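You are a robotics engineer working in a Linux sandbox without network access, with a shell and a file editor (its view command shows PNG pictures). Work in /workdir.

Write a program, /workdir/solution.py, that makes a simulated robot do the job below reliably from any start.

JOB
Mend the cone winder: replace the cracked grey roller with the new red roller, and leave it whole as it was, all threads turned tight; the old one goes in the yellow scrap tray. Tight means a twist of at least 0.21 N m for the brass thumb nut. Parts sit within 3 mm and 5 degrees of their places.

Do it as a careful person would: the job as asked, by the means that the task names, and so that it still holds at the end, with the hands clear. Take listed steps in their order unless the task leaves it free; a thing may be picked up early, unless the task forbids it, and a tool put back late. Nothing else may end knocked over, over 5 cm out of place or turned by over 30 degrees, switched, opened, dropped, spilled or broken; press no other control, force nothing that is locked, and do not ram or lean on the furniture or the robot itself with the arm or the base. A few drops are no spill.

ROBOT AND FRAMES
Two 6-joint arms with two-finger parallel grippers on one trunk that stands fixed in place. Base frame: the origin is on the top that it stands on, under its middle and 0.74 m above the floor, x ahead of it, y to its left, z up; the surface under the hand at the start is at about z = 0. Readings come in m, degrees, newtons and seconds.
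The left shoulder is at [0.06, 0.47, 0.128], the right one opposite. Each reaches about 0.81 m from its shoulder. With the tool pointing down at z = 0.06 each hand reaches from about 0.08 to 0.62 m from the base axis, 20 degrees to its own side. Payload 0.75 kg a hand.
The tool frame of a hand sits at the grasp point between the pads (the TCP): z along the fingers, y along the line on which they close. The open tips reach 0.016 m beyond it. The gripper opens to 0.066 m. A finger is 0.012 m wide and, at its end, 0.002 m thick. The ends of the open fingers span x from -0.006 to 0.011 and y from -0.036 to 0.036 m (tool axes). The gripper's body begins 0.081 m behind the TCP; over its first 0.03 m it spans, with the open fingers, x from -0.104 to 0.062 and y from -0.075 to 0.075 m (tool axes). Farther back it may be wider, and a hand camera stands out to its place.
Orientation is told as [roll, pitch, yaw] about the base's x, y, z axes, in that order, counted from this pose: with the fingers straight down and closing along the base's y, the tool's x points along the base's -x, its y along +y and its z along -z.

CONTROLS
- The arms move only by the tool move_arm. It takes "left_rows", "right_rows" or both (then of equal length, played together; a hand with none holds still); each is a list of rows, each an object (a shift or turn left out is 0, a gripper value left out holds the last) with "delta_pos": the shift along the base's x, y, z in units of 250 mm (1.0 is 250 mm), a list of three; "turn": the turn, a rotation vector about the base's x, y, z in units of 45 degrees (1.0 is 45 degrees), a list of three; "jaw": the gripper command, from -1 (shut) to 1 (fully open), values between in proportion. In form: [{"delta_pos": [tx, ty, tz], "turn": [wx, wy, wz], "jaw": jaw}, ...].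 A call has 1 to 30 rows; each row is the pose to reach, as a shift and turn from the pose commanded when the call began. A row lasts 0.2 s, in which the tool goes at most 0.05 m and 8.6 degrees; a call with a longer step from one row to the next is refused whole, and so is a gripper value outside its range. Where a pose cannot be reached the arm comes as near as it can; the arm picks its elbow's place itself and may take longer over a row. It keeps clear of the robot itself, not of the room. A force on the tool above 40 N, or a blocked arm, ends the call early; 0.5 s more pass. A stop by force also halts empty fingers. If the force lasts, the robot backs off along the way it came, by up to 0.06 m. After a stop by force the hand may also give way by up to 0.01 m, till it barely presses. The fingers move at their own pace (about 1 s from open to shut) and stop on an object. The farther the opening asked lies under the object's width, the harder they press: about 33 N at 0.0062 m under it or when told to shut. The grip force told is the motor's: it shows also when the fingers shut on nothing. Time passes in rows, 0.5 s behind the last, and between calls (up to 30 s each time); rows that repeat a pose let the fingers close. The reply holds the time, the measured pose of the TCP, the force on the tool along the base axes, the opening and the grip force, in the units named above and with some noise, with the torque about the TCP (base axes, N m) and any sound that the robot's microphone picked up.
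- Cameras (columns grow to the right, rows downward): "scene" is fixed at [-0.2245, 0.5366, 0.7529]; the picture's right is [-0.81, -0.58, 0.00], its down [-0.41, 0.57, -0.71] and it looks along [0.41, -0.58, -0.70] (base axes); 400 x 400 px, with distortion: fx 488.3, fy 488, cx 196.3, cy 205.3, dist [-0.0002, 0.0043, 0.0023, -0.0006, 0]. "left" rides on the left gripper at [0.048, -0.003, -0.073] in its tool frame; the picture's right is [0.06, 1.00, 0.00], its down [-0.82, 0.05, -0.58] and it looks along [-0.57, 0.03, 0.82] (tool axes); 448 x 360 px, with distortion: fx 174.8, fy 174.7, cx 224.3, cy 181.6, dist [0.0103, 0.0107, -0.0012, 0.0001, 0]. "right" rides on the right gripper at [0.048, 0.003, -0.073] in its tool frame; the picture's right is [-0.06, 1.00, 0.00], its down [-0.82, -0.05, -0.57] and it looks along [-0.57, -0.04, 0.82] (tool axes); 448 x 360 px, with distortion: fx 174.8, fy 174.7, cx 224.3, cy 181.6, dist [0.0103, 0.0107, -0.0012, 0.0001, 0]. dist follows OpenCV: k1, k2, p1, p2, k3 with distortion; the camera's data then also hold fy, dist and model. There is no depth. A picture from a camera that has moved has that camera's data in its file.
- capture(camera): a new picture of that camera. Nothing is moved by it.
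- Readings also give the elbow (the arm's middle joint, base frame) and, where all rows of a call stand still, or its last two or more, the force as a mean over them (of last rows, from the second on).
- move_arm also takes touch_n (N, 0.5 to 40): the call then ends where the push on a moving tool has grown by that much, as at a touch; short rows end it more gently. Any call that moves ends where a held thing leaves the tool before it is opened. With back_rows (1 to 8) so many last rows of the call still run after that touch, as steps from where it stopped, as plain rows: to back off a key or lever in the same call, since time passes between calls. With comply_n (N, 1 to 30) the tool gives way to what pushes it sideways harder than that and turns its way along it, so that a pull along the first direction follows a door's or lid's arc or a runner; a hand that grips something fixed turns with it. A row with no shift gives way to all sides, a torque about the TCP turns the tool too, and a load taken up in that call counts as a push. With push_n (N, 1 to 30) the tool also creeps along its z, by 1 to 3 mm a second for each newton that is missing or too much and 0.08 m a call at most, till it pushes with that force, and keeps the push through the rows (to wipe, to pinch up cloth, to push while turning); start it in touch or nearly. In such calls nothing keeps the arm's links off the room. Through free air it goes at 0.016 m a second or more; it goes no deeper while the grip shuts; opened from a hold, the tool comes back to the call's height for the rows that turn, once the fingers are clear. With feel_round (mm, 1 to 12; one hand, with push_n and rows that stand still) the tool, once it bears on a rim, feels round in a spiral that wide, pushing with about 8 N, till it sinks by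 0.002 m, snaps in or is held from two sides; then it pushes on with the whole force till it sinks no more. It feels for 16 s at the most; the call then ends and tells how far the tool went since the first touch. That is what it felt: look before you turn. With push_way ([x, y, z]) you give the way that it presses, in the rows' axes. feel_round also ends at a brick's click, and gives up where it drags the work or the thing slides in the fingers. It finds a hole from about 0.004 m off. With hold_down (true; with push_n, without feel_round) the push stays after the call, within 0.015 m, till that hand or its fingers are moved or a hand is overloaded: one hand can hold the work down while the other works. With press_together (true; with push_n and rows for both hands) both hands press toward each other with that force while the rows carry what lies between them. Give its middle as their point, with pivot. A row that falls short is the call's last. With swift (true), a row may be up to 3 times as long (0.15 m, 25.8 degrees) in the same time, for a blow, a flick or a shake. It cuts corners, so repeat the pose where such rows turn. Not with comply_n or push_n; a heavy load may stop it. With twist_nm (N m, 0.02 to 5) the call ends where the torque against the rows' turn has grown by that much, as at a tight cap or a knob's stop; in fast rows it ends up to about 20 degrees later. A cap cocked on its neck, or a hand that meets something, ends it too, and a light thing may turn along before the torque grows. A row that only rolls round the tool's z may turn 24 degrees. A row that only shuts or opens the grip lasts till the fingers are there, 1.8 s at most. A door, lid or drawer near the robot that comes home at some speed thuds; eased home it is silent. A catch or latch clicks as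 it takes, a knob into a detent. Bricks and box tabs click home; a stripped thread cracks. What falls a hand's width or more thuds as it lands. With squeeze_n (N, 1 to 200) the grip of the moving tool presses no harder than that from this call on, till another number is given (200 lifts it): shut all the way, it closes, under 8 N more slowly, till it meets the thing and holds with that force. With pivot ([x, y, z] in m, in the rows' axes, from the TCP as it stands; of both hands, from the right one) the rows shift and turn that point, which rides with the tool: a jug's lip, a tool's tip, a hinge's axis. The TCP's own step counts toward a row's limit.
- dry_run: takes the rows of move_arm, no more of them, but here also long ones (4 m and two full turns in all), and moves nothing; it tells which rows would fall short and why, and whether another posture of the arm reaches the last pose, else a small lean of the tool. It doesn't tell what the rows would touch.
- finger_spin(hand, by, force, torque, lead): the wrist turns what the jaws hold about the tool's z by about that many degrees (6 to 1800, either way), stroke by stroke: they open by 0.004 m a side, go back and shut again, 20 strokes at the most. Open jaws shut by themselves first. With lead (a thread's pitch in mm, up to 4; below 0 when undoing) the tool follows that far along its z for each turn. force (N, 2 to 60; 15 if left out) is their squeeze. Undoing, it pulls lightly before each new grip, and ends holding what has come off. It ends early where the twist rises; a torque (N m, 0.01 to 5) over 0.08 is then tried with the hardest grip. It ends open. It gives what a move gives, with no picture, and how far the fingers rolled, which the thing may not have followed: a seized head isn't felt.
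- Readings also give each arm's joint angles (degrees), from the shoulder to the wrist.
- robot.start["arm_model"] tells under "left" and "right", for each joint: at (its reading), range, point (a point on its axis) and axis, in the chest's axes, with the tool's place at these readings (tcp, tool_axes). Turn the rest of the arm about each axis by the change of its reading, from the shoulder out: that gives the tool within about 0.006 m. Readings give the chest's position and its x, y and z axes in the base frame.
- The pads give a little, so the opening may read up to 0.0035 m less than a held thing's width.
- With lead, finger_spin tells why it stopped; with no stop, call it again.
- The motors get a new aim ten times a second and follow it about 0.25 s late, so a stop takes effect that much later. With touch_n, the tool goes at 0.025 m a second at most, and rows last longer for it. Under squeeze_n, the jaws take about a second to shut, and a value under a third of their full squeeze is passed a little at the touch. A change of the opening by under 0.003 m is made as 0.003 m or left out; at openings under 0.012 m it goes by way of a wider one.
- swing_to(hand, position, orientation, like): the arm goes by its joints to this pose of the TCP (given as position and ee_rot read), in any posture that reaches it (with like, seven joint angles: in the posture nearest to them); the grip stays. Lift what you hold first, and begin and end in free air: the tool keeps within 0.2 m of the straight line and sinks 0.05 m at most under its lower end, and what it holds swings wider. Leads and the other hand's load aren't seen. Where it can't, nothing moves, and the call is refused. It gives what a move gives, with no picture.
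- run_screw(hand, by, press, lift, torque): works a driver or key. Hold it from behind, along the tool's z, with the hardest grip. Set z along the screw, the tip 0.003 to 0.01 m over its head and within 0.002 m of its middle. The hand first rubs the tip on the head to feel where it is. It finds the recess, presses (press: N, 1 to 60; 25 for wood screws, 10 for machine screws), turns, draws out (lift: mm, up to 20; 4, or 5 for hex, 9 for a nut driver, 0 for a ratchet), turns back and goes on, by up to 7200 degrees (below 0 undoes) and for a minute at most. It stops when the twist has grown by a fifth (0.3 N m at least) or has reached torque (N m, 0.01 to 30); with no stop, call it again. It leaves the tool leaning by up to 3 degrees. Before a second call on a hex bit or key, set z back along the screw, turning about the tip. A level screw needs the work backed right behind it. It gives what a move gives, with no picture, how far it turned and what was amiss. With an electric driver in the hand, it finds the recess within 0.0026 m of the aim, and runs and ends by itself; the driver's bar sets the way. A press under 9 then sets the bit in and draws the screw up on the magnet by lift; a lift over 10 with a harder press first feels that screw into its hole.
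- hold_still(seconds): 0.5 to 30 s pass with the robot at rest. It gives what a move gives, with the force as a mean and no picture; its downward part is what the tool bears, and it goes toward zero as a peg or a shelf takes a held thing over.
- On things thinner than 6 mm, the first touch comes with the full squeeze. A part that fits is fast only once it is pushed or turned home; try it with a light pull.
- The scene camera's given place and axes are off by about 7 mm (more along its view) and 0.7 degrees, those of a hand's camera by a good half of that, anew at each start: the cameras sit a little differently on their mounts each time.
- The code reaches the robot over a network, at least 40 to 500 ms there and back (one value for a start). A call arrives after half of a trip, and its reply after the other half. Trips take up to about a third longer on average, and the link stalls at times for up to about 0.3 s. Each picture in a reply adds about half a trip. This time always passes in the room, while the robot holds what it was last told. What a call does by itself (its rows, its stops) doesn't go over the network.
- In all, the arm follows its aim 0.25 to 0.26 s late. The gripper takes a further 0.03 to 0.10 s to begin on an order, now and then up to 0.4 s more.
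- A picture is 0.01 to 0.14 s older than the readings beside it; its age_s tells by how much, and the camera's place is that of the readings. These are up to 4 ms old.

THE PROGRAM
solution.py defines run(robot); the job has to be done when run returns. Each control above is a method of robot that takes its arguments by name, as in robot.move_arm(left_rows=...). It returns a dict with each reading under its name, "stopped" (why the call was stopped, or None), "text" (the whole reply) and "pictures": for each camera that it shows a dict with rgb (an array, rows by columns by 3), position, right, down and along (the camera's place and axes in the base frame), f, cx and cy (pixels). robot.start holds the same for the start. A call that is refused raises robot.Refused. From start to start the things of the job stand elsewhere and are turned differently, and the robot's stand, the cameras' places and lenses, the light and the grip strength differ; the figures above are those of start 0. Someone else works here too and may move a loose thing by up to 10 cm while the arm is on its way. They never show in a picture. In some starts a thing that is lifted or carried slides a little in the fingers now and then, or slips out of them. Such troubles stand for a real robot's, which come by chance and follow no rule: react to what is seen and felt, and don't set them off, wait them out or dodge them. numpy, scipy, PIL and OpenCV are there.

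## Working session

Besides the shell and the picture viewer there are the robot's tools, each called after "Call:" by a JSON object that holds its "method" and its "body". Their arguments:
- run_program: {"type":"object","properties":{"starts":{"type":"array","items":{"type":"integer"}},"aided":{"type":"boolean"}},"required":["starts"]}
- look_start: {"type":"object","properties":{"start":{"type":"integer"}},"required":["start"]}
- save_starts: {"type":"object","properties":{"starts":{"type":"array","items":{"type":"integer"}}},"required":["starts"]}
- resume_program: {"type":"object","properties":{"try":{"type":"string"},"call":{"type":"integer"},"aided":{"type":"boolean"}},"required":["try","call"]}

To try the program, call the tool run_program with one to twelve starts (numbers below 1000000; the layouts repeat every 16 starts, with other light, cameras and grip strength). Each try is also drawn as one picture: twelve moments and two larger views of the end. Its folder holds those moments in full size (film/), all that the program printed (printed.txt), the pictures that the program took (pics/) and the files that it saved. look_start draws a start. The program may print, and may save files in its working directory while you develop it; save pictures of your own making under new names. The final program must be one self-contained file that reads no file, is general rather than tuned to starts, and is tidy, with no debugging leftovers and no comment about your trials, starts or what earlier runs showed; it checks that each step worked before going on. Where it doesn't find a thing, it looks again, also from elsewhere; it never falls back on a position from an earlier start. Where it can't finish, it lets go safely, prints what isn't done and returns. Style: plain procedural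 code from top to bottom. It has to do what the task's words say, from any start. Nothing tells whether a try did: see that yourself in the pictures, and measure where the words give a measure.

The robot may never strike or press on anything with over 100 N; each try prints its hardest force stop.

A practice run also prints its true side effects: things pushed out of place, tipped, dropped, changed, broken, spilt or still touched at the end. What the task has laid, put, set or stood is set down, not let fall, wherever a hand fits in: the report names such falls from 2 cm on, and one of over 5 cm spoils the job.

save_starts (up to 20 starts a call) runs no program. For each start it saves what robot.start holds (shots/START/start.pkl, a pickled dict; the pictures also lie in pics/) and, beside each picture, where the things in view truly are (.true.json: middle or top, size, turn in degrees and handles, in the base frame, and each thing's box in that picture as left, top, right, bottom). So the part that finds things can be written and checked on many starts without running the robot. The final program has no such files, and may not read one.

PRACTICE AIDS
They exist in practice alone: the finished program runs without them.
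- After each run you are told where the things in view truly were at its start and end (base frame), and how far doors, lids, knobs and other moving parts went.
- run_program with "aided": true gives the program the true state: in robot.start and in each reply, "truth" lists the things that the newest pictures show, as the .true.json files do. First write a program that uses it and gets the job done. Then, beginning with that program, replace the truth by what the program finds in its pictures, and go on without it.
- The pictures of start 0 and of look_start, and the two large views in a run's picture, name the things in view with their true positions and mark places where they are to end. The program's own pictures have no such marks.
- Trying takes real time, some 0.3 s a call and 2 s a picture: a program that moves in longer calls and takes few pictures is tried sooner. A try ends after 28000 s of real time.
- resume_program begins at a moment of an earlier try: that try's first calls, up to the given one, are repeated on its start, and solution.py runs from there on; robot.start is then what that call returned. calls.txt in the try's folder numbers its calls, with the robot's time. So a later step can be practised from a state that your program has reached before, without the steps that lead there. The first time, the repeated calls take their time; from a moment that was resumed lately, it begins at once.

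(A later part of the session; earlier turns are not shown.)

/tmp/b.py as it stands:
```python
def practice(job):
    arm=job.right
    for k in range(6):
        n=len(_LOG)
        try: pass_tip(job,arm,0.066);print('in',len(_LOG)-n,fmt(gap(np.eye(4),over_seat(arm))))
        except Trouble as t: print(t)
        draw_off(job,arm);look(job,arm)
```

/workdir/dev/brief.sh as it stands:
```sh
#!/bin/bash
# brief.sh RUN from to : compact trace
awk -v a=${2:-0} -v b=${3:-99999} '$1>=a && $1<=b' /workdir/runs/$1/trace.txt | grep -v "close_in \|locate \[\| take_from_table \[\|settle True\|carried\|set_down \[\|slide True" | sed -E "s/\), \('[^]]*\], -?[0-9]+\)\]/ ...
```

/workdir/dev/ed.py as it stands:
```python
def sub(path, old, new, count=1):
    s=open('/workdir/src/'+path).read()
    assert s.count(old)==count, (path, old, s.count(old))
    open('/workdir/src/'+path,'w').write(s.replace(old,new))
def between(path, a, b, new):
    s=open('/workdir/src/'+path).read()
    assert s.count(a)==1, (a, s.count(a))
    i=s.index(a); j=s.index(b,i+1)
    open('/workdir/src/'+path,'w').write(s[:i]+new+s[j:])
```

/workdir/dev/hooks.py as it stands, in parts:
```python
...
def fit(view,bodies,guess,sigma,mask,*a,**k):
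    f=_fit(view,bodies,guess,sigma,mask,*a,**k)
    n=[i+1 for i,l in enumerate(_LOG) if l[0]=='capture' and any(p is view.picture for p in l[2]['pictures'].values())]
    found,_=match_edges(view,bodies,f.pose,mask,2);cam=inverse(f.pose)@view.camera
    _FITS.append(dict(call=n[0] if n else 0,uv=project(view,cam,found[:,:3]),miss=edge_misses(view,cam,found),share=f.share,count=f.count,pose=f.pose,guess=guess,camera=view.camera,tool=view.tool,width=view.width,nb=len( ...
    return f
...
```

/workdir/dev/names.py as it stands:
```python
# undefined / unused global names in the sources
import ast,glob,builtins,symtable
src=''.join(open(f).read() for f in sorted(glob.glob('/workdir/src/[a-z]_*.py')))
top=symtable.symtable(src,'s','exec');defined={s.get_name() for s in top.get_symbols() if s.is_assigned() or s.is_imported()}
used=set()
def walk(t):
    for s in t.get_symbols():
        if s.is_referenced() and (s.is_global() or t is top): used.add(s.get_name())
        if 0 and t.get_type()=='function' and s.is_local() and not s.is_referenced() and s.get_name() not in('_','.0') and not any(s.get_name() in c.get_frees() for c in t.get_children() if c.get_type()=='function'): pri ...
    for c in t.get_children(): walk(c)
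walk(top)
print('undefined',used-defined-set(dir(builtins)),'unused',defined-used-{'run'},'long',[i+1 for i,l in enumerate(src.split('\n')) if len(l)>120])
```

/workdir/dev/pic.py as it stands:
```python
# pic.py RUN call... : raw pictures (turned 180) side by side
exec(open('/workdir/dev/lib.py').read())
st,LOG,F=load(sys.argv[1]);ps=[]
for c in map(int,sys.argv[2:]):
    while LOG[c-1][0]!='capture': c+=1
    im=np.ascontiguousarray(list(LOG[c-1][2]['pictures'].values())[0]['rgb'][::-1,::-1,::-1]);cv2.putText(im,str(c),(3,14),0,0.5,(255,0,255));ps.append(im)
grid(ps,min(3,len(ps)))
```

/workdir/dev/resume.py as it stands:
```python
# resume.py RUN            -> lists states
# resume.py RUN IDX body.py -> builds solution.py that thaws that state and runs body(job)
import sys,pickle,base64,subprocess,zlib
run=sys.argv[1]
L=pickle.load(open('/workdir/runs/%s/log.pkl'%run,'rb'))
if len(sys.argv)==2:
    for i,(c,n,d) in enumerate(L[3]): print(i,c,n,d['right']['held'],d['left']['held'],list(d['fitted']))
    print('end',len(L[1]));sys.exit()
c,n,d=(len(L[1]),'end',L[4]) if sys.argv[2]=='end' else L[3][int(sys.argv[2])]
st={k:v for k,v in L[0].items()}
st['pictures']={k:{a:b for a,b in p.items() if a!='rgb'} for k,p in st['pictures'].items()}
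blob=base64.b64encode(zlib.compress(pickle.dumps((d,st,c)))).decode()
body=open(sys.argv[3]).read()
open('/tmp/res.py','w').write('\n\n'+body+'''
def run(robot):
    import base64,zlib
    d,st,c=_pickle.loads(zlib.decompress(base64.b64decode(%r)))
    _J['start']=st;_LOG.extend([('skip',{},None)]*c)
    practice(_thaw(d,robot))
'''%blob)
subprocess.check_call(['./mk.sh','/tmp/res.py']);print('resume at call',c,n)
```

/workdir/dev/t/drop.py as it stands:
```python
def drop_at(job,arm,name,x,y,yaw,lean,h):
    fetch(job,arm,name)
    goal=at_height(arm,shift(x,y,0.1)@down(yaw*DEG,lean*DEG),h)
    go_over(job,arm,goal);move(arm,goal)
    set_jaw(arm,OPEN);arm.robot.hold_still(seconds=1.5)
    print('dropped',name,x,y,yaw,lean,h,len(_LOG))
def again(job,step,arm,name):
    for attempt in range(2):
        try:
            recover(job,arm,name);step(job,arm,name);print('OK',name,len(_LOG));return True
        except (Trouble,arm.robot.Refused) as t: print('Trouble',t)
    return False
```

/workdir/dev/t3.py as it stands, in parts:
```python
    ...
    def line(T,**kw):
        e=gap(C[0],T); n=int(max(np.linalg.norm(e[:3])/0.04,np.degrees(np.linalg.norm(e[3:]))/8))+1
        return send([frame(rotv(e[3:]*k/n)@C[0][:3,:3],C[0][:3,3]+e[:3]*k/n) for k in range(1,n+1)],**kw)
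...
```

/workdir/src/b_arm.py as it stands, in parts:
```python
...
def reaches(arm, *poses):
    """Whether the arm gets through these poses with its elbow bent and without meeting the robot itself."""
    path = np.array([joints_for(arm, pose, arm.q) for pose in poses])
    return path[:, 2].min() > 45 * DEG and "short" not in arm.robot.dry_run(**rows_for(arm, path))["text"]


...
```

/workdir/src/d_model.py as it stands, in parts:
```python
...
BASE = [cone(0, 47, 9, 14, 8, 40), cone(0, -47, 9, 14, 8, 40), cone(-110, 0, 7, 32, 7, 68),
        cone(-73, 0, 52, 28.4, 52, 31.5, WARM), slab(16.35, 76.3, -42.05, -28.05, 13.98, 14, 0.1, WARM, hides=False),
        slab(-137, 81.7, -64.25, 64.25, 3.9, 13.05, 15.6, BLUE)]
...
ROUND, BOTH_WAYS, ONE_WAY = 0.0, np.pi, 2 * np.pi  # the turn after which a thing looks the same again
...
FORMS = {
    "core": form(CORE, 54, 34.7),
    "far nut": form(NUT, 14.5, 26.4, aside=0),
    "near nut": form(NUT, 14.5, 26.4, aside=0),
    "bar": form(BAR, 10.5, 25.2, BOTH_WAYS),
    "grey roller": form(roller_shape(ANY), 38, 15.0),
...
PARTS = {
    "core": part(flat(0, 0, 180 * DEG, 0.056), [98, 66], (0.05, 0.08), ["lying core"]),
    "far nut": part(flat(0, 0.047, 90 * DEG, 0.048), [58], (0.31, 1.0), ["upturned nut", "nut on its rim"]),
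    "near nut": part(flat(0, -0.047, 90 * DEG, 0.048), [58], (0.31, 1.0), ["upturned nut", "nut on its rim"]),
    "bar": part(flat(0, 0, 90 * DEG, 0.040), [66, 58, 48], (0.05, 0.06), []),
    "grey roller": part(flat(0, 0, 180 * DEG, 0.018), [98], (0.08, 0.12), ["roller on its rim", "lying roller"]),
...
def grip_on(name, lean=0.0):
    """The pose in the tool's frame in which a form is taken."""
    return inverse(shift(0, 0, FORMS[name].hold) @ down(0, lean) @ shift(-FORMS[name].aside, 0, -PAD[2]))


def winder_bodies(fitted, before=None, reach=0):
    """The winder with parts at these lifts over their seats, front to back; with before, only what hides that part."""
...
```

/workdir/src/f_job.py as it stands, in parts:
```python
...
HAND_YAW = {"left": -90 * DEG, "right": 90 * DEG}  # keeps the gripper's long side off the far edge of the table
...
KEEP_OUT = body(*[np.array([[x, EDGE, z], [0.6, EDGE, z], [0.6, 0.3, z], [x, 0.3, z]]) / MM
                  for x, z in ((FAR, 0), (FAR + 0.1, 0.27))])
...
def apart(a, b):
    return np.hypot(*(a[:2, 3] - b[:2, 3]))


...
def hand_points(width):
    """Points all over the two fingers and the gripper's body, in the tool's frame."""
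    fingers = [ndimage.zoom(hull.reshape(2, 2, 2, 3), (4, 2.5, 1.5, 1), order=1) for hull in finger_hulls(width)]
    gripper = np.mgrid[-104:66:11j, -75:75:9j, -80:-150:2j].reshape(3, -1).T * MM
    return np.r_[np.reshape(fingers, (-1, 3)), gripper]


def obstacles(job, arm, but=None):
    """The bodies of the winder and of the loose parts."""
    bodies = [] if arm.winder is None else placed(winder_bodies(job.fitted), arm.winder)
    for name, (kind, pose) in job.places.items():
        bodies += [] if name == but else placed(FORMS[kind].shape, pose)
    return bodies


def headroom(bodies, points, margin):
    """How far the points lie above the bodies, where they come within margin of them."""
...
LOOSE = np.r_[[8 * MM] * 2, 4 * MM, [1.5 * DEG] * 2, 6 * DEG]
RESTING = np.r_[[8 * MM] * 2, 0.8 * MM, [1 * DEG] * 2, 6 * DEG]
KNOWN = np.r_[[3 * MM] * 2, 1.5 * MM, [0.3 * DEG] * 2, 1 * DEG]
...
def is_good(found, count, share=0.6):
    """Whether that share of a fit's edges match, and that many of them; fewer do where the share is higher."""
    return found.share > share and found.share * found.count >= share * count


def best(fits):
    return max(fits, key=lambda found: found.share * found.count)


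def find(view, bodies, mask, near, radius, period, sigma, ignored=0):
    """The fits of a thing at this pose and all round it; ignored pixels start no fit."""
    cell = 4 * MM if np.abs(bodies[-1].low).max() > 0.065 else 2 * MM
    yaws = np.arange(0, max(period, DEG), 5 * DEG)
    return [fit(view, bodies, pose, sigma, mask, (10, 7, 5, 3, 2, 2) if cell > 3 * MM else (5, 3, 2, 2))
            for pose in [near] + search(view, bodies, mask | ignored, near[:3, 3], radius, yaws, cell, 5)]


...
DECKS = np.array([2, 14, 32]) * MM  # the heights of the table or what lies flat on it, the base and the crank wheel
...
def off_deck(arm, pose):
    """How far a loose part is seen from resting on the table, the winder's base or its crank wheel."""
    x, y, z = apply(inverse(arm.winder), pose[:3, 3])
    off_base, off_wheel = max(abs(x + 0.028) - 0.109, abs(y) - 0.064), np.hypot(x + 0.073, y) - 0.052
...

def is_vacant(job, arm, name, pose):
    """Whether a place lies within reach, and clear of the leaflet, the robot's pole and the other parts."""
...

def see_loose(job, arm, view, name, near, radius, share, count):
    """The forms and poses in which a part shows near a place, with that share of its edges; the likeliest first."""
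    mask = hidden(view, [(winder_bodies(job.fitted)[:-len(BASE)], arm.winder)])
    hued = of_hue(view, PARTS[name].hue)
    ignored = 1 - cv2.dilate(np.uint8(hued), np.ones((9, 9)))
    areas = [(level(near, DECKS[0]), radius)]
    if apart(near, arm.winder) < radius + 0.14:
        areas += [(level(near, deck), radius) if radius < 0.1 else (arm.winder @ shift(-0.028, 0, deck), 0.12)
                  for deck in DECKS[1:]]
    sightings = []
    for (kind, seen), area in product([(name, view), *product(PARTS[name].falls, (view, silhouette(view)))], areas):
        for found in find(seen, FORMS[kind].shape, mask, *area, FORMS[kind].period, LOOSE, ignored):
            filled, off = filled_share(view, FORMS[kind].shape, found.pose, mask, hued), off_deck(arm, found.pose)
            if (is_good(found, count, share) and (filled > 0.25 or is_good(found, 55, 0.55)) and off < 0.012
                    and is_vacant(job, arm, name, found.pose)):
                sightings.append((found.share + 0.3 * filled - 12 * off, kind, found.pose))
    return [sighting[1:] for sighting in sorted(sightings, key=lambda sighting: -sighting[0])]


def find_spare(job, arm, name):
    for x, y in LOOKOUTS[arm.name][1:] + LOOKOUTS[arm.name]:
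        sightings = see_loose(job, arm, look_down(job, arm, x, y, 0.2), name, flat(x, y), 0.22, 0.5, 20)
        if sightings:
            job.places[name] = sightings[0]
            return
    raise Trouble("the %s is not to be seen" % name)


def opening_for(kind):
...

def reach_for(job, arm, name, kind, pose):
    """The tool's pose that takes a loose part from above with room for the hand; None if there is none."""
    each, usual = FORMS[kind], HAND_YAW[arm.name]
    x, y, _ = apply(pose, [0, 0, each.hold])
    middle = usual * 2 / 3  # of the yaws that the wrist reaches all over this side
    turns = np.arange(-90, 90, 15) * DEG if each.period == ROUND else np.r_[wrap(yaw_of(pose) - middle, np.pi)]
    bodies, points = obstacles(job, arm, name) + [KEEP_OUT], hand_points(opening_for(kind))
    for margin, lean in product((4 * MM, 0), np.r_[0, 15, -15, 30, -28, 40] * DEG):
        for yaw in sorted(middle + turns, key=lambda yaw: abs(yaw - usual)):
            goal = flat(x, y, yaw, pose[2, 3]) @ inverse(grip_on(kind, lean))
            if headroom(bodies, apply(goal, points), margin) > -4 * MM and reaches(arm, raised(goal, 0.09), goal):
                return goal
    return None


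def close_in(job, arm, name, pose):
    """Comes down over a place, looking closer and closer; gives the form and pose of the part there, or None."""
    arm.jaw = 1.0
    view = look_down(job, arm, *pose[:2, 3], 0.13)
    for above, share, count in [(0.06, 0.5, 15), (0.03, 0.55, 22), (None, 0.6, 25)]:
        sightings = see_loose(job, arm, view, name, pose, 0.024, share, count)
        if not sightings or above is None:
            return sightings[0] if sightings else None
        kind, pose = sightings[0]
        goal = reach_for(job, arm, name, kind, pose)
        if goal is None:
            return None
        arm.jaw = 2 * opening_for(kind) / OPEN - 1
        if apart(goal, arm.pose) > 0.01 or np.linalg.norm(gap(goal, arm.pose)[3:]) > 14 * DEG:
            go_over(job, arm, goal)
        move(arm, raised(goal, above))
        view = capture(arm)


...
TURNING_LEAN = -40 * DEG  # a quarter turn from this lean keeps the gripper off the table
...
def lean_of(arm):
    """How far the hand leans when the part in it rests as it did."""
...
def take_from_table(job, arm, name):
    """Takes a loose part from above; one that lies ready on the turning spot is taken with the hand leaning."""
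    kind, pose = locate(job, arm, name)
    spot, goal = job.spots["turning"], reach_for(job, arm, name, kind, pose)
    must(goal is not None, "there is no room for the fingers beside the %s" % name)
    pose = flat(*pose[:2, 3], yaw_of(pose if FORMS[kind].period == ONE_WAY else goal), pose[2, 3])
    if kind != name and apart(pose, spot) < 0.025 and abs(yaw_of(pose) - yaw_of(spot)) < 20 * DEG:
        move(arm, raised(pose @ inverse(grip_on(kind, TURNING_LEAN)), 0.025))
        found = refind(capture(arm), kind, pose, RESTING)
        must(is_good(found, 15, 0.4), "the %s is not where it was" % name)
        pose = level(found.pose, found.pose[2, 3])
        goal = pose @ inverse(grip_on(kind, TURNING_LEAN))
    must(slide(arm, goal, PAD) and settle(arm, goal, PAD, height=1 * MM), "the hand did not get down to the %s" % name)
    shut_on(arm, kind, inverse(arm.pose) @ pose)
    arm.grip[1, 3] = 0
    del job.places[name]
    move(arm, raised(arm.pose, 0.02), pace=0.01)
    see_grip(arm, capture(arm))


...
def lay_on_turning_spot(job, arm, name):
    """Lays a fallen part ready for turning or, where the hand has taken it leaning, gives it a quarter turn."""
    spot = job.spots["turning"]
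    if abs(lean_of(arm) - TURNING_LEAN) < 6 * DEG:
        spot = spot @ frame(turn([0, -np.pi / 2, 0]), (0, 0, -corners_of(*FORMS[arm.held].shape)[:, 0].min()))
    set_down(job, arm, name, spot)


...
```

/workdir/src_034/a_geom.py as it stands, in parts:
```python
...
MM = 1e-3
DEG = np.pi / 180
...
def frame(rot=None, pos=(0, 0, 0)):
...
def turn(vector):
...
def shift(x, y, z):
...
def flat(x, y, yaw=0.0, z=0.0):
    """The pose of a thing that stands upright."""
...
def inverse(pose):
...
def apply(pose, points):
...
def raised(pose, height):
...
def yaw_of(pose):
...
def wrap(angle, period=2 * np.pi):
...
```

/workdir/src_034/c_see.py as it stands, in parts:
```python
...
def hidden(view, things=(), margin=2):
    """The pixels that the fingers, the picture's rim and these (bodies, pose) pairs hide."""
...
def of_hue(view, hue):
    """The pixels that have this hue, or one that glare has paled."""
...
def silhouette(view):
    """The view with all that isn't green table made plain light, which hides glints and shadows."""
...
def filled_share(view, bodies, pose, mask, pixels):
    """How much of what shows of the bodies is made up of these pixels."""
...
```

Call:
{"method": "run_program", "body": {"starts": [3,7,8,10]}}

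```text
start 3: the program ran to its end; ended at 1138 s after 566 calls; force stops 0; side effects: none; picture: runs/045_start3/film.png
truly, at the start (base frame, m): blue winder base middle [0.145, -0.065, 0.052], turned -83.0 degrees; crank wheel middle [0.139, -0.02, 0.043], turned -83.0 degrees; new red roller middle [0.142, -0.283, 0.03], turned -106.0 degrees; bridge bar middle [0.148, -0.092, 0.044], turned -83.0 degrees; cream winding core middle [0.148, -0.092, 0.099], turned -83.0 degrees; brass thumb nut middle [0.102, -0.098, 0.055], turned -83.0 degrees; brass thumb nut middle [0.195, -0.086, 0.055], turned -83.0 degrees; cracked grey roller middle [0.148, -0.092, 0.042], turned -83.0 degrees; scrap top [0.11, 0.284, 0.004], turned -77.0 degrees; blue towel middle [0.29, 0.516, 0.026], its own corners [[0.234, 0.43, 0.009], [0.267, 0.485, 0.001], [0.325, 0.6, 0.001], [0.23, 0.48, 0.014]], 16% lying open; spares board middle [0.142, -0.283, 0.003], turned -106.0 degrees; cone winder leaflet middle [0.427, 0.015, 0.133], turned -81.0 degrees; yellow scrap tray middle [0.11, 0.284, 0.013], turned -77.0 degrees
truly, at the end (base frame, m): blue winder base middle [0.145, -0.065, 0.052], turned -82.0 degrees; crank wheel middle [0.139, -0.02, 0.043], turned -82.0 degrees; new red roller middle [0.142, -0.283, 0.03], turned -106.0 degrees; bridge bar middle [0.149, -0.092, 0.044], turned -82.0 degrees; cream winding core middle [0.387, -0.574, 0.043], turned -91.0 degrees; brass thumb nut middle [0.133, -0.188, 0.011], turned -154.0 degrees; brass thumb nut middle [0.294, -0.495, 0.008], turned -115.0 degrees; cracked grey roller middle [0.149, -0.092, 0.042], turned -83.0 degrees; scrap top [0.11, 0.284, 0.004], turned -77.0 degrees; blue towel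 middle [0.29, 0.516, 0.026], its own corners [[0.234, 0.43, 0.009], [0.267, 0.485, 0.001], [0.325, 0.6, 0.001], [0.23, 0.48, 0.014]], 16% lying open; spares board middle [0.142, -0.283, 0.003], turned -106.0 degrees; yellow scrap tray middle [0.11, 0.284, 0.013], turned -77.0 degrees; cone winder leaflet middle [0.427, 0.015, 0.133], turned -81.0 degrees
 396   !! DROP near nut at [ 135. -181.   57.]
 398   XX go_over: the near nut slipped
Trouble: the near nut slipped.
 440    XX locate: the near nut is not to be seen within reach
Trouble: the near nut is not to be seen within reach.
 475    XX locate: the near nut is not to be seen within reach
Trouble: the near nut is not to be seen within reach.
 487   XX take_from_table: the hand did not get down to the near nut
Trouble: the hand did not get down to the near nut.
 525    XX locate: the near nut is not to be seen within reach
Trouble: the near nut is not to be seen within reach.
 565    XX locate: the near nut is not to be seen within reach
Trouble: the near nut is not to be seen within reach.
Not done: unscrew the near nut; take off the bar; calibrate the left arm; put the grey roller in the tray; fit the red roller; put the bar back; screw the far nut tight; screw the near nut tight; put the cone core back; take the hand away.
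cpu 77.5 calls 566 pics 99

start 7: the program ran to its end; ended at 2403 s after 1126 calls; force stops 0; side effects: none; picture: runs/045_start7/film.png
truly, at the start (base frame, m): blue winder base middle [0.169, -0.115, 0.052], turned -109.0 degrees; crank wheel middle [0.184, -0.072, 0.043], turned -109.0 degrees; new red roller middle [0.204, -0.368, 0.03], turned -69.0 degrees; bridge bar middle [0.16, -0.141, 0.044], turned -109.0 degrees; cream winding core middle [0.16, -0.141, 0.099], turned -109.0 degrees; brass thumb nut middle [0.116, -0.125, 0.055], turned -109.0 degrees; brass thumb nut middle [0.205, -0.156, 0.055], turned -109.0 degrees; cracked grey roller middle [0.16, -0.141, 0.042], turned -109.0 degrees; scrap top [0.158, 0.228, 0.004], turned -114.0 degrees; blue towel middle [0.29, 0.466, 0.026], its own corners [[0.234, 0.38, 0.009], [0.267, 0.435, 0.001], [0.325, 0.55, 0.001], [0.23, 0.43, 0.014]], 16% lying open; spares board middle [0.204, -0.368, 0.003], turned -69.0 degrees; cone winder leaflet middle [0.435, -0.155, 0.133], turned -97.0 degrees; yellow scrap tray middle [0.158, 0.228, 0.013], turned -114.0 degrees
truly, at the end (base frame, m): blue winder base middle [0.168, -0.121, 0.052], turned -109.0 degrees; crank wheel middle [0.183, -0.078, 0.043], turned -109.0 degrees; new red roller middle [0.159, -0.147, 0.042], turned -88.0 degrees; bridge bar middle [0.16, -0.147, 0.044], turned -109.0 degrees; cream winding core middle [0.159, -0.147, 0.099], turned -108.0 degrees; brass thumb nut middle [0.115, -0.132, 0.055], turned 113.0 degrees; brass thumb nut middle [0.204, -0.162, 0.055], turned 113.0 degrees; cracked grey roller middle [0.155, 0.227, 0.028], turned -5.0 degrees; scrap top [0.158, 0.228, 0.004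], turned -114.0 degrees; spares board middle [0.203, -0.368, 0.003], turned -69.0 degrees; blue towel middle [0.29, 0.466, 0.026], its own corners [[0.234, 0.38, 0.009], [0.267, 0.435, 0.001], [0.325, 0.55, 0.001], [0.23, 0.43, 0.014]], 16% lying open; yellow scrap tray middle [0.158, 0.228, 0.013], turned -114.0 degrees; cone winder leaflet middle [0.435, -0.155, 0.133], turned -97.0 degrees
  48   !! DROP core at [ 199. -326.   66.]
  50   XX go_over: the core slipped
Trouble: the core slipped.
 454   !! DROP bar at [ 297. -617.   31.]
 456   XX go_over: the bar slipped
Trouble: the bar slipped.
The far nut is tight: the wrist read 0.49 N m.
 905    !! DROP near nut at [ 119. -131.   67.]
 908    XX look: the near nut slipped
Trouble: the near nut slipped.
The near nut is tight: the wrist read 0.42 N m.
The winder is mended.
cpu 38.7 calls 1126 pics 143

start 8: the program ran to its end; ended at 2352 s after 1212 calls; force stops 0; side effects: none; picture: runs/045_start8/film.png
truly, at the start (base frame, m): blue winder base middle [0.166, 0.008, 0.052], turned -92.0 degrees; crank wheel middle [0.168, 0.053, 0.043], turned -92.0 degrees; new red roller middle [0.114, -0.26, 0.03], turned -107.0 degrees; bridge bar middle [0.165, -0.02, 0.044], turned -92.0 degrees; cream winding core middle [0.165, -0.02, 0.099], turned -92.0 degrees; brass thumb nut middle [0.118, -0.018, 0.055], turned -92.0 degrees; brass thumb nut middle [0.212, -0.022, 0.055], turned -92.0 degrees; cracked grey roller middle [0.165, -0.02, 0.042], turned -92.0 degrees; scrap top [0.195, 0.311, 0.004], turned -78.0 degrees; cone winder leaflet middle [0.418, -0.001, 0.133], turned -92.0 degrees; yellow scrap tray middle [0.195, 0.311, 0.013], turned -78.0 degrees; spares board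 middle [0.114, -0.26, 0.003], turned -107.0 degrees
truly, at the end (base frame, m): blue winder base middle [0.166, 0.007, 0.052], turned -92.0 degrees; crank wheel middle [0.168, 0.052, 0.043], turned -92.0 degrees; new red roller middle [0.165, -0.021, 0.042], turned -114.0 degrees; bridge bar middle [0.166, -0.021, 0.044], turned -92.0 degrees; cream winding core middle [0.165, -0.021, 0.099], turned -90.0 degrees; brass thumb nut middle [0.118, -0.019, 0.055], turned 127.0 degrees; brass thumb nut middle [0.212, -0.022, 0.055], turned 130.0 degrees; cracked grey roller middle [0.196, 0.311, 0.028], turned 27.0 degrees; scrap top [0.197, 0.31, 0.004], turned -78.0 degrees; yellow scrap tray middle [0.197, 0.31, 0.013], turned -78.0 degrees; spares board middle [0.114, -0.26, 0.003], turned -107.0 degrees; blue towel middle [0.29, 0.566, 0.026], its own corners [[0.234, 0.48, 0.009], [0.267, 0.535, 0.001], [0.325, 0.65, 0.001], [0.23, 0.53, 0.014]], 16% lying open; cone winder leaflet middle [0.418, -0.001, 0.133], turned -92.0 degrees
 503    !! DROP grey roller at [155. -26.  24.]
 505   XX take_off: the grey roller sticks
Trouble: the grey roller sticks.
 623   !! DROP bar at [ 184. -167.  114.]
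 624   !! move_arm t=1239.8 stopped=None heard: thud
 625   XX go_over: the bar slipped
Trouble: the bar slipped.
 712   !! DROP far nut at [ 299. -483.   18.]
 714   XX take_from_table: the far nut slipped
Trouble: the far nut slipped.
The far nut is tight: the wrist read 0.44 N m.
The near nut is tight: the wrist read 0.41 N m.
The winder is mended.
cpu 41.6 calls 1212 pics 147

start 10: the program ran to its end; ended at 1588 s after 758 calls; force stops 0; side effects: none; picture: runs/045_start10/film.png
truly, at the start (base frame, m): blue winder base middle [0.178, 0.034, 0.052], turned -116.0 degrees; crank wheel middle [0.198, 0.075, 0.043], turned -116.0 degrees; new red roller middle [0.105, -0.246, 0.03], turned -79.0 degrees; bridge bar middle [0.166, 0.009, 0.044], turned -116.0 degrees; cream winding core middle [0.166, 0.009, 0.099], turned -116.0 degrees; brass thumb nut middle [0.124, 0.03, 0.055], turned -116.0 degrees; brass thumb nut middle [0.209, -0.011, 0.055], turned -116.0 degrees; cracked grey roller middle [0.166, 0.009, 0.042], turned -116.0 degrees; scrap top [0.214, 0.289, 0.004], turned -100.0 degrees; cone winder leaflet middle [0.434, -0.035, 0.133], turned -93.0 degrees; yellow scrap tray middle [0.214, 0.289, 0.013], turned -100.0 degrees; spares board middle [0.105, -0.246, 0.003], turned -79.0 degrees
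truly, at the end (base frame, m): blue winder base middle [0.178, 0.033, 0.052], turned -115.0 degrees; crank wheel middle [0.197, 0.074, 0.043], turned -115.0 degrees; new red roller middle [0.11, -0.175, 0.028], turned -91.0 degrees; bridge bar middle [0.3, -0.624, 0.004], turned -90.0 degrees; cream winding core middle [0.398, -0.559, 0.043], turned -88.0 degrees; brass thumb nut middle [0.356, -0.483, 0.008], turned -113.0 degrees; brass thumb nut middle [0.3, -0.483, 0.008], turned -112.0 degrees; cracked grey roller middle [0.212, 0.289, 0.028], turned 4.0 degrees; scrap top [0.214, 0.289, 0.004], turned -100.0 degrees; yellow scrap tray middle [0.214, 0.289, 0.013], turned -100.0 degrees; blue towel middle [0.29, 0.566, 0.026], its own corners [[0.234, 0.48, 0.009], [0.267, 0.535, 0.001], [0.325, 0.65, 0.001], [0.23, 0.53, 0.014]], 16% lying open; spares board middle [0.096, -0.244, 0.003], turned -78.0 degrees; cone winder leaflet middle [0.434, -0.035, 0.133], turned -93.0 degrees
 467   !! DROP bar at [ 186. -260.   32.]
 469   XX go_over: the bar slipped
Trouble: the bar slipped.
 486   XX take_from_table: the hand did not get down to the bar
Trouble: the hand did not get down to the bar.
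 611   !! DROP red roller at [ 114. -181.   50.]
 613   XX go_over: the red roller slipped
Trouble: the red roller slipped.
 643    XX locate: the red roller is not to be seen within reach
Trouble: the red roller is not to be seen within reach.
 673    XX locate: the red roller is not to be seen within reach
Trouble: the red roller is not to be seen within reach.
 701    XX locate: the red roller is not to be seen within reach
Trouble: the red roller is not to be seen within reach.
 729    XX locate: the red roller is not to be seen within reach
Trouble: the red roller is not to be seen within reach.
 757    XX locate: the red roller is not to be seen within reach
Trouble: the red roller is not to be seen within reach.
Not done: fit the red roller; put the bar back; screw the far nut tight; screw the near nut tight; put the cone core back; take the hand away.
cpu 127.6 calls 758 pics 132
```

```bash
cd /workdir && dev/brief.sh 045_start3 398 440 180 | grep -v "look f" | head -24; dev/brief.sh 045_start10 469 500 180 | head -12;  dev/brief.sh 045_start10 613 630 180 | grep -v "look f"; python3 dev/pic.py 045_start3 405 409 && cp pics/m.png pics/a.png; python3 dev/pic.py 045_start10 471 617 && python3 -c "
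import cv2,numpy as np
a=cv2.imread('pics/a.png');b=cv2.imread('pics/m.png');cv2.imwrite('pics/m.png',cv2.resize(np.vstack([a,b]),None,fx=1.4,fy=1.4))"
```

```text
 398 XX go_over: the near nut slipped
 398 recover [near nut]
 404 seat near nut f146 0.14/12 False
 404 park [near nut]
 406 loose upturned nut [ 130 -185 5] 42 f165 0.63/33; near nut [ 129 -186 5] -1 f148 0.62/33 
 407 reach yaw 90 tilt 30
 410 loose none, best [f301 0.63/27 [ 122 -162 8], f237 0.51/49 [ 129 -191 4]]
 413 loose near nut [ 130 -185 3] 0 f327 0.70/28; near nut [ 130 -185 3] 0 f328 0.70/28 
 415 loose near nut [ 129 -185 4] 0 f417 0.65/28; near nut [ 129 -185 4] 0 f418 0.65/28 
 416 reach yaw 90 tilt 15
 419 loose near nut [ 128 -189 3] 0 f507 0.61/50; near nut [ 128 -189 3] 0 f508 0.61/50 
 420 reach yaw 90 tilt 15
 422 loose none, best [f668 0.83/30 [ 111 -188 36], f665 0.57/30 [ 121 -175 29]]
 425 loose near nut [ 130 -185 2] 0 f688 0.63/29; upturned nut [ 129 -185 2] 0 f706 0.61/28 
 427 loose none, best [f845 0.51/19 [ 197 -257 32], f863 0.51/19 [ 197 -257 32]]
 429 loose nut on its rim [ 193 -248 2] 78 f941 0.48/10; nut on its rim [ 95 -307 2] 162 f943 0.42/11 
 431 loose nut on its rim [ 94 -314 2] 75 f977 0.53/16; nut on its rim [ 92 -314 2] 73 f985 0.53/16 
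 432 reach yaw 75 tilt 0
 435 loose none, best [f1006 0.51/20 [ 88 -307 2], f1016 0.49/19 [ 87 -308 2]]
 438 loose none, best [f1078 0.52/12 [122 29 15], f1018 0.35/14 [117 35 2]]
 440 loose none, best [f1108 0.85/34 [ 300 -483 0], f1114 0.82/33 [ 299 -483 1]]
 440 XX locate: the near nut is not to be seen within reach
 440 recover [near nut]
 440 park [near nut]
 469 XX go_over: the bar slipped
 469 recover [bar]
 470 park [bar]
 473 loose bar [ 185 -262 2] 80 f150 0.95/145; bar [ 185 -262 2] 80 f149 0.95/145 
 474 reach yaw 80 tilt 0
 477 loose bar [ 185 -261 0] 79 f156 0.82/174; bar [ 185 -261 0] 79 f155 0.82/174 
 478 reach yaw 79 tilt 0
 480 loose bar [ 185 -261 1] 79 f162 0.78/200; bar [ 185 -261 1] 79 f161 0.78/200 
 481 reach yaw 79 tilt 0
 486 slide False [0.5 -0.7 -2.7 | -0.2 0.2 -0.3] w 41.6 F [ 1 2 23] b 13.7 Tz 0.11
 486 XX take_from_table: the hand did not get down to the bar
 486 recover [bar]
 613 XX go_over: the red roller slipped
 613 recover [red roller]
 614 refit [red roller]
 617 loose red roller [ 112 -182 7] 83 f310 0.53/49 
 620 loose red roller [ 112 -182 6] 83 f340 0.57/56; red roller [ 112 -182 6] 0 f341 0.57/56 
 623 loose none, best [f371 0.56/66 [ 112 -181 5], f370 0.53/62 [ 112 -181 5]]
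 626 loose red roller [ 112 -182 5] -1 f400 0.65/42; red roller [ 112 -182 5] -1 f401 0.63/41 
 628 loose red roller [ 112 -182 5] 0 f491 0.59/42; red roller [ 112 -182 5] -1 f490 0.59/42 
```

View /workdir/pics/m.png

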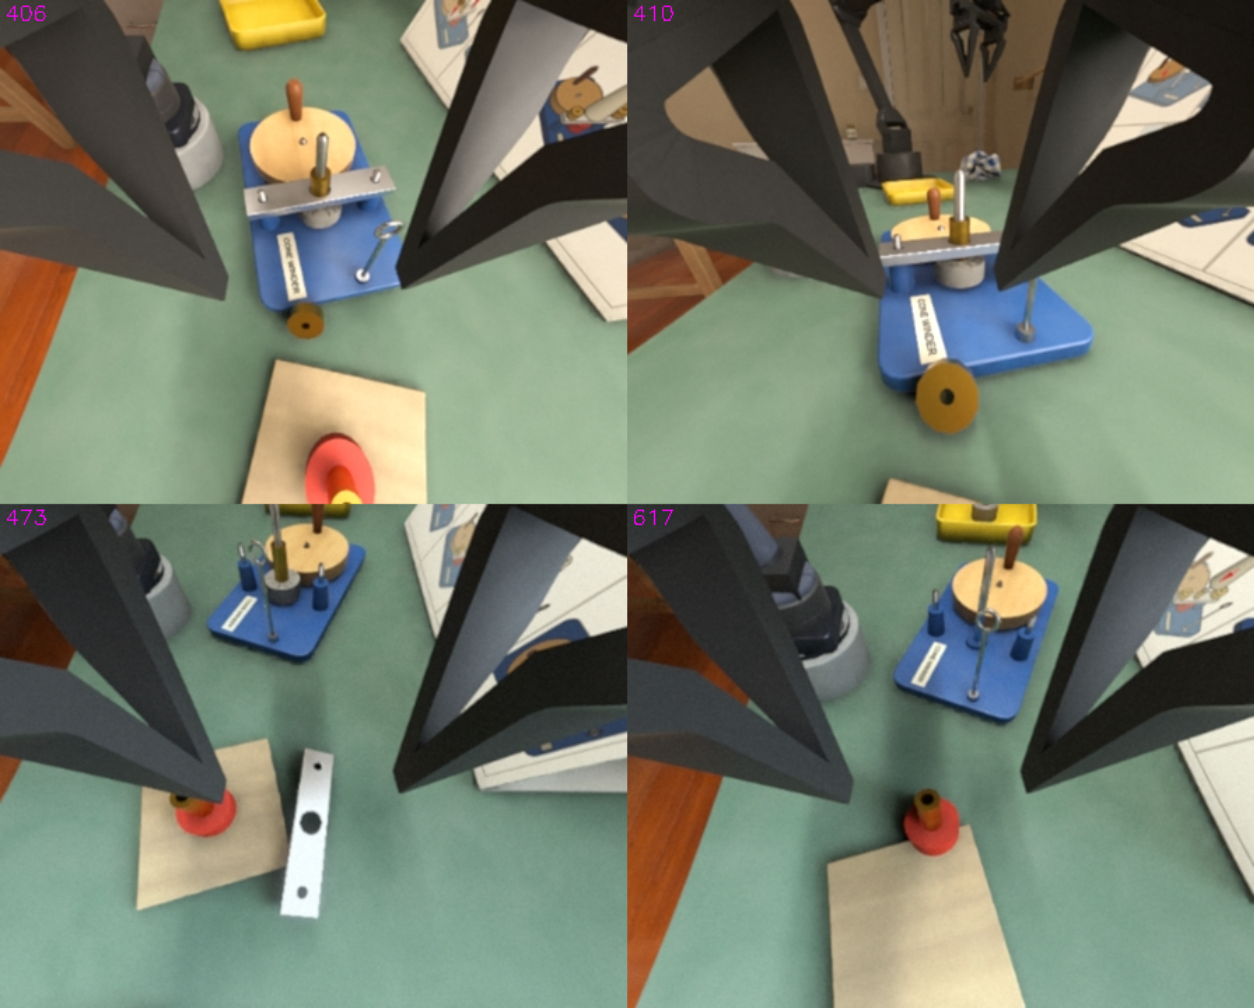

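```bash
cd /workdir && python3 - <<'E'
exec(open('dev/ed.py').read())
sub('f_job.py','''RESTING = np.r_''','''TILTED = np.r_[[8 * MM] * 2, 4 * MM, [20 * DEG] * 2, 6 * DEG]
RESTING = np.r_''')
between('f_job.py','def see_loose(','def find_spare(','''def fits_on_decks(arm, view, each, mask, near, radius, ignored):
    """A form's fits on each surface near a place; close up, one that is half right is tried tilted as well."""
    fits = []
    for deck in DECKS[:3 if apart(near, arm.winder) < radius + 0.14 else 1]:
        area = (raised(near, deck - near[2, 3]), radius)
        if deck > DECKS[0] and radius > 0.12:
            area = (arm.winder @ shift(-0.028, 0, deck), 0.12)
        fits += find(view, each.shape, mask, *area, each.period, LOOSE, ignored)
    rough = best(fits)
    if radius < 0.12 and 0.35 < rough.share < 0.8:
        tilted = fit(view, each.shape, rough.pose, TILTED, mask, (7, 5, 3, 3, 2, 2))
        fits += [tilted] if tilted.share > rough.share + 0.1 else []
    return fits


def see_loose(job, arm, view, name, near, radius, share, count):
    """The forms and poses in which a part shows near a place, with that share of its edges; the likeliest first."""
    mask = hidden(view, [(winder_bodies(job.fitted)[:-len(BASE)], arm.winder)])
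    hued = of_hue(view, PARTS[name].hue)
    ignored = 1 - cv2.dilate(np.uint8(hued), np.ones((9, 9)))
    sightings = []
    for kind, seen in [(name, view), *product(PARTS[name].falls, (view, silhouette(view)))]:
        for found in fits_on_decks(arm, seen, FORMS[kind], mask, near, radius, ignored):
            filled, off = filled_share(view, FORMS[kind].shape, found.pose, mask, hued), off_deck(arm, found.pose)
            if (is_good(found, count, share) and (filled > 0.25 or is_good(found, 55, 0.55)) and off < 0.014
                    and is_vacant(job, arm, name, found.pose)):
                sightings.append((found.share + 0.3 * filled - 12 * off, kind, found.pose))
    return [sighting[1:] for sighting in sorted(sightings, key=lambda sighting: -sighting[0])]


''')
between('f_job.py','def reach_for(','def close_in(','''def squared(kind, pose, yaw):
    """A form's pose between fingers that close on it at this yaw: they leave it only its tilt about their line."""
    hold, tilt = FORMS[kind].hold, np.arcsin(pose[:2, 2] @ [np.cos(yaw), np.sin(yaw)])
    rot = turn([0, 0, yaw]) @ turn([0, tilt if abs(tilt) > 5 * DEG else 0, 0])
    return frame(rot, apply(pose, [0, 0, hold])) @ shift(0, 0, -hold)


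def reach_for(job, arm, name, kind, pose):
    """The tool's pose that takes a loose part from above with room for the hand; None if there is none."""
    each, usual = FORMS[kind], HAND_YAW[arm.name]
    x, y, z = apply(pose, [0, 0, each.hold])
    middle = usual * 2 / 3  # of the yaws that the wrist reaches all over this side
    turns = np.r_[wrap(yaw_of(pose) - middle, np.pi)]
    if each.period == ROUND:
        downhill = wrap(np.arctan2(pose[1, 2], pose[0, 2]) - middle, np.pi)
        turns = np.arange(-90, 90, 15) * DEG if pose[2, 2] > np.cos(15 * DEG) else np.r_[downhill]
    bodies, points = obstacles(job, arm, name) + [KEEP_OUT], hand_points(opening_for(kind))
    for margin, lean in product((4 * MM, 0), np.r_[0, 15, -15, 30, -28, 40] * DEG):
        for yaw in sorted(middle + turns, key=lambda yaw: abs(yaw - usual)):
            goal = flat(x, y, yaw, z - each.hold) @ inverse(grip_on(kind, lean))
            if headroom(bodies, apply(goal, points), margin) > -4 * MM and reaches(arm, raised(goal, 0.09), goal):
                return goal
    return None


''')
sub('f_job.py','''    pose = flat(*pose[:2, 3], yaw_of(pose if FORMS[kind].period == ONE_WAY else goal), pose[2, 3])
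''','''    pose = squared(kind, pose, yaw_of(pose if FORMS[kind].period == ONE_WAY else goal))
''')
sub('f_job.py','''    if abs(lean_of(arm) - TURNING_LEAN) < 6 * DEG:
''','''    if arm.held != name and abs(lean_of(arm) - TURNING_LEAN) < 6 * DEG:
''')
E
python3 dev/resume.py 045_start3 | grep " 398 "; python3 dev/resume.py 045_start10 | grep " 613 "
```

```text
15 398 recover near nut None ['bar', 'grey roller']
42 613 recover red roller None []
```

```bash
cd /workdir && ls src dev dev/t && wc -l src/*.py && python3 dev/names.py; cat dev/t/res.sh; cat mk.sh
```

```text
dev:
an1.py
an2.py
an3.py
ba.py
ba2.py
ba3.py
brief.sh
calls.py
clr.py
common.py
core.py
ed.py
eng.py
fing.py
fing2.py
hooks.py
hue.py
hue2.py
kfit.py
kin.py
lead.py
lib.py
names.py
off1.py
pic.py
plane.py
plot.py
pnp.py
reach.py
resume.py
se1.py
sends.py
sf.py
sh1.py
sh2.py
sil.py
t
t1.py
t2.py
t3.py
top.py
tq.py
tq2.py
tq3.py
tq4.py
tq5.py
tq6.py
v1.py
v2.py
v3.py
v4.py
views.pkl
views2.pkl
vis.py
x1.py
x2.py
x3.py
x4.py
x5.py
x6.py
zoom.py

dev/t:
drop.py
faults.py
res.sh
turn.py

src:
a_geom.py
b_arm.py
c_see.py
d_model.py
e_cal.py
f_job.py
   96 src/a_geom.py
  269 src/b_arm.py
  251 src/c_see.py
  156 src/d_model.py
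   61 src/e_cal.py
  835 src/f_job.py
 1668 total
undefined set() unused set() long []
#!/bin/bash
# res.sh RUN IDX step side name
cat /workdir/dev/t/drop.py > /tmp/b.py
cat >> /tmp/b.py <<X
def practice(job):
    again(job,$3,job.$4,'$5')
X
python3 /workdir/dev/resume.py $1 $2 /tmp/b.py
#!/bin/bash
cat src/[a-z]_*.py "$@" dev/hooks.py > solution.py && python3 -m py_compile solution.py
```

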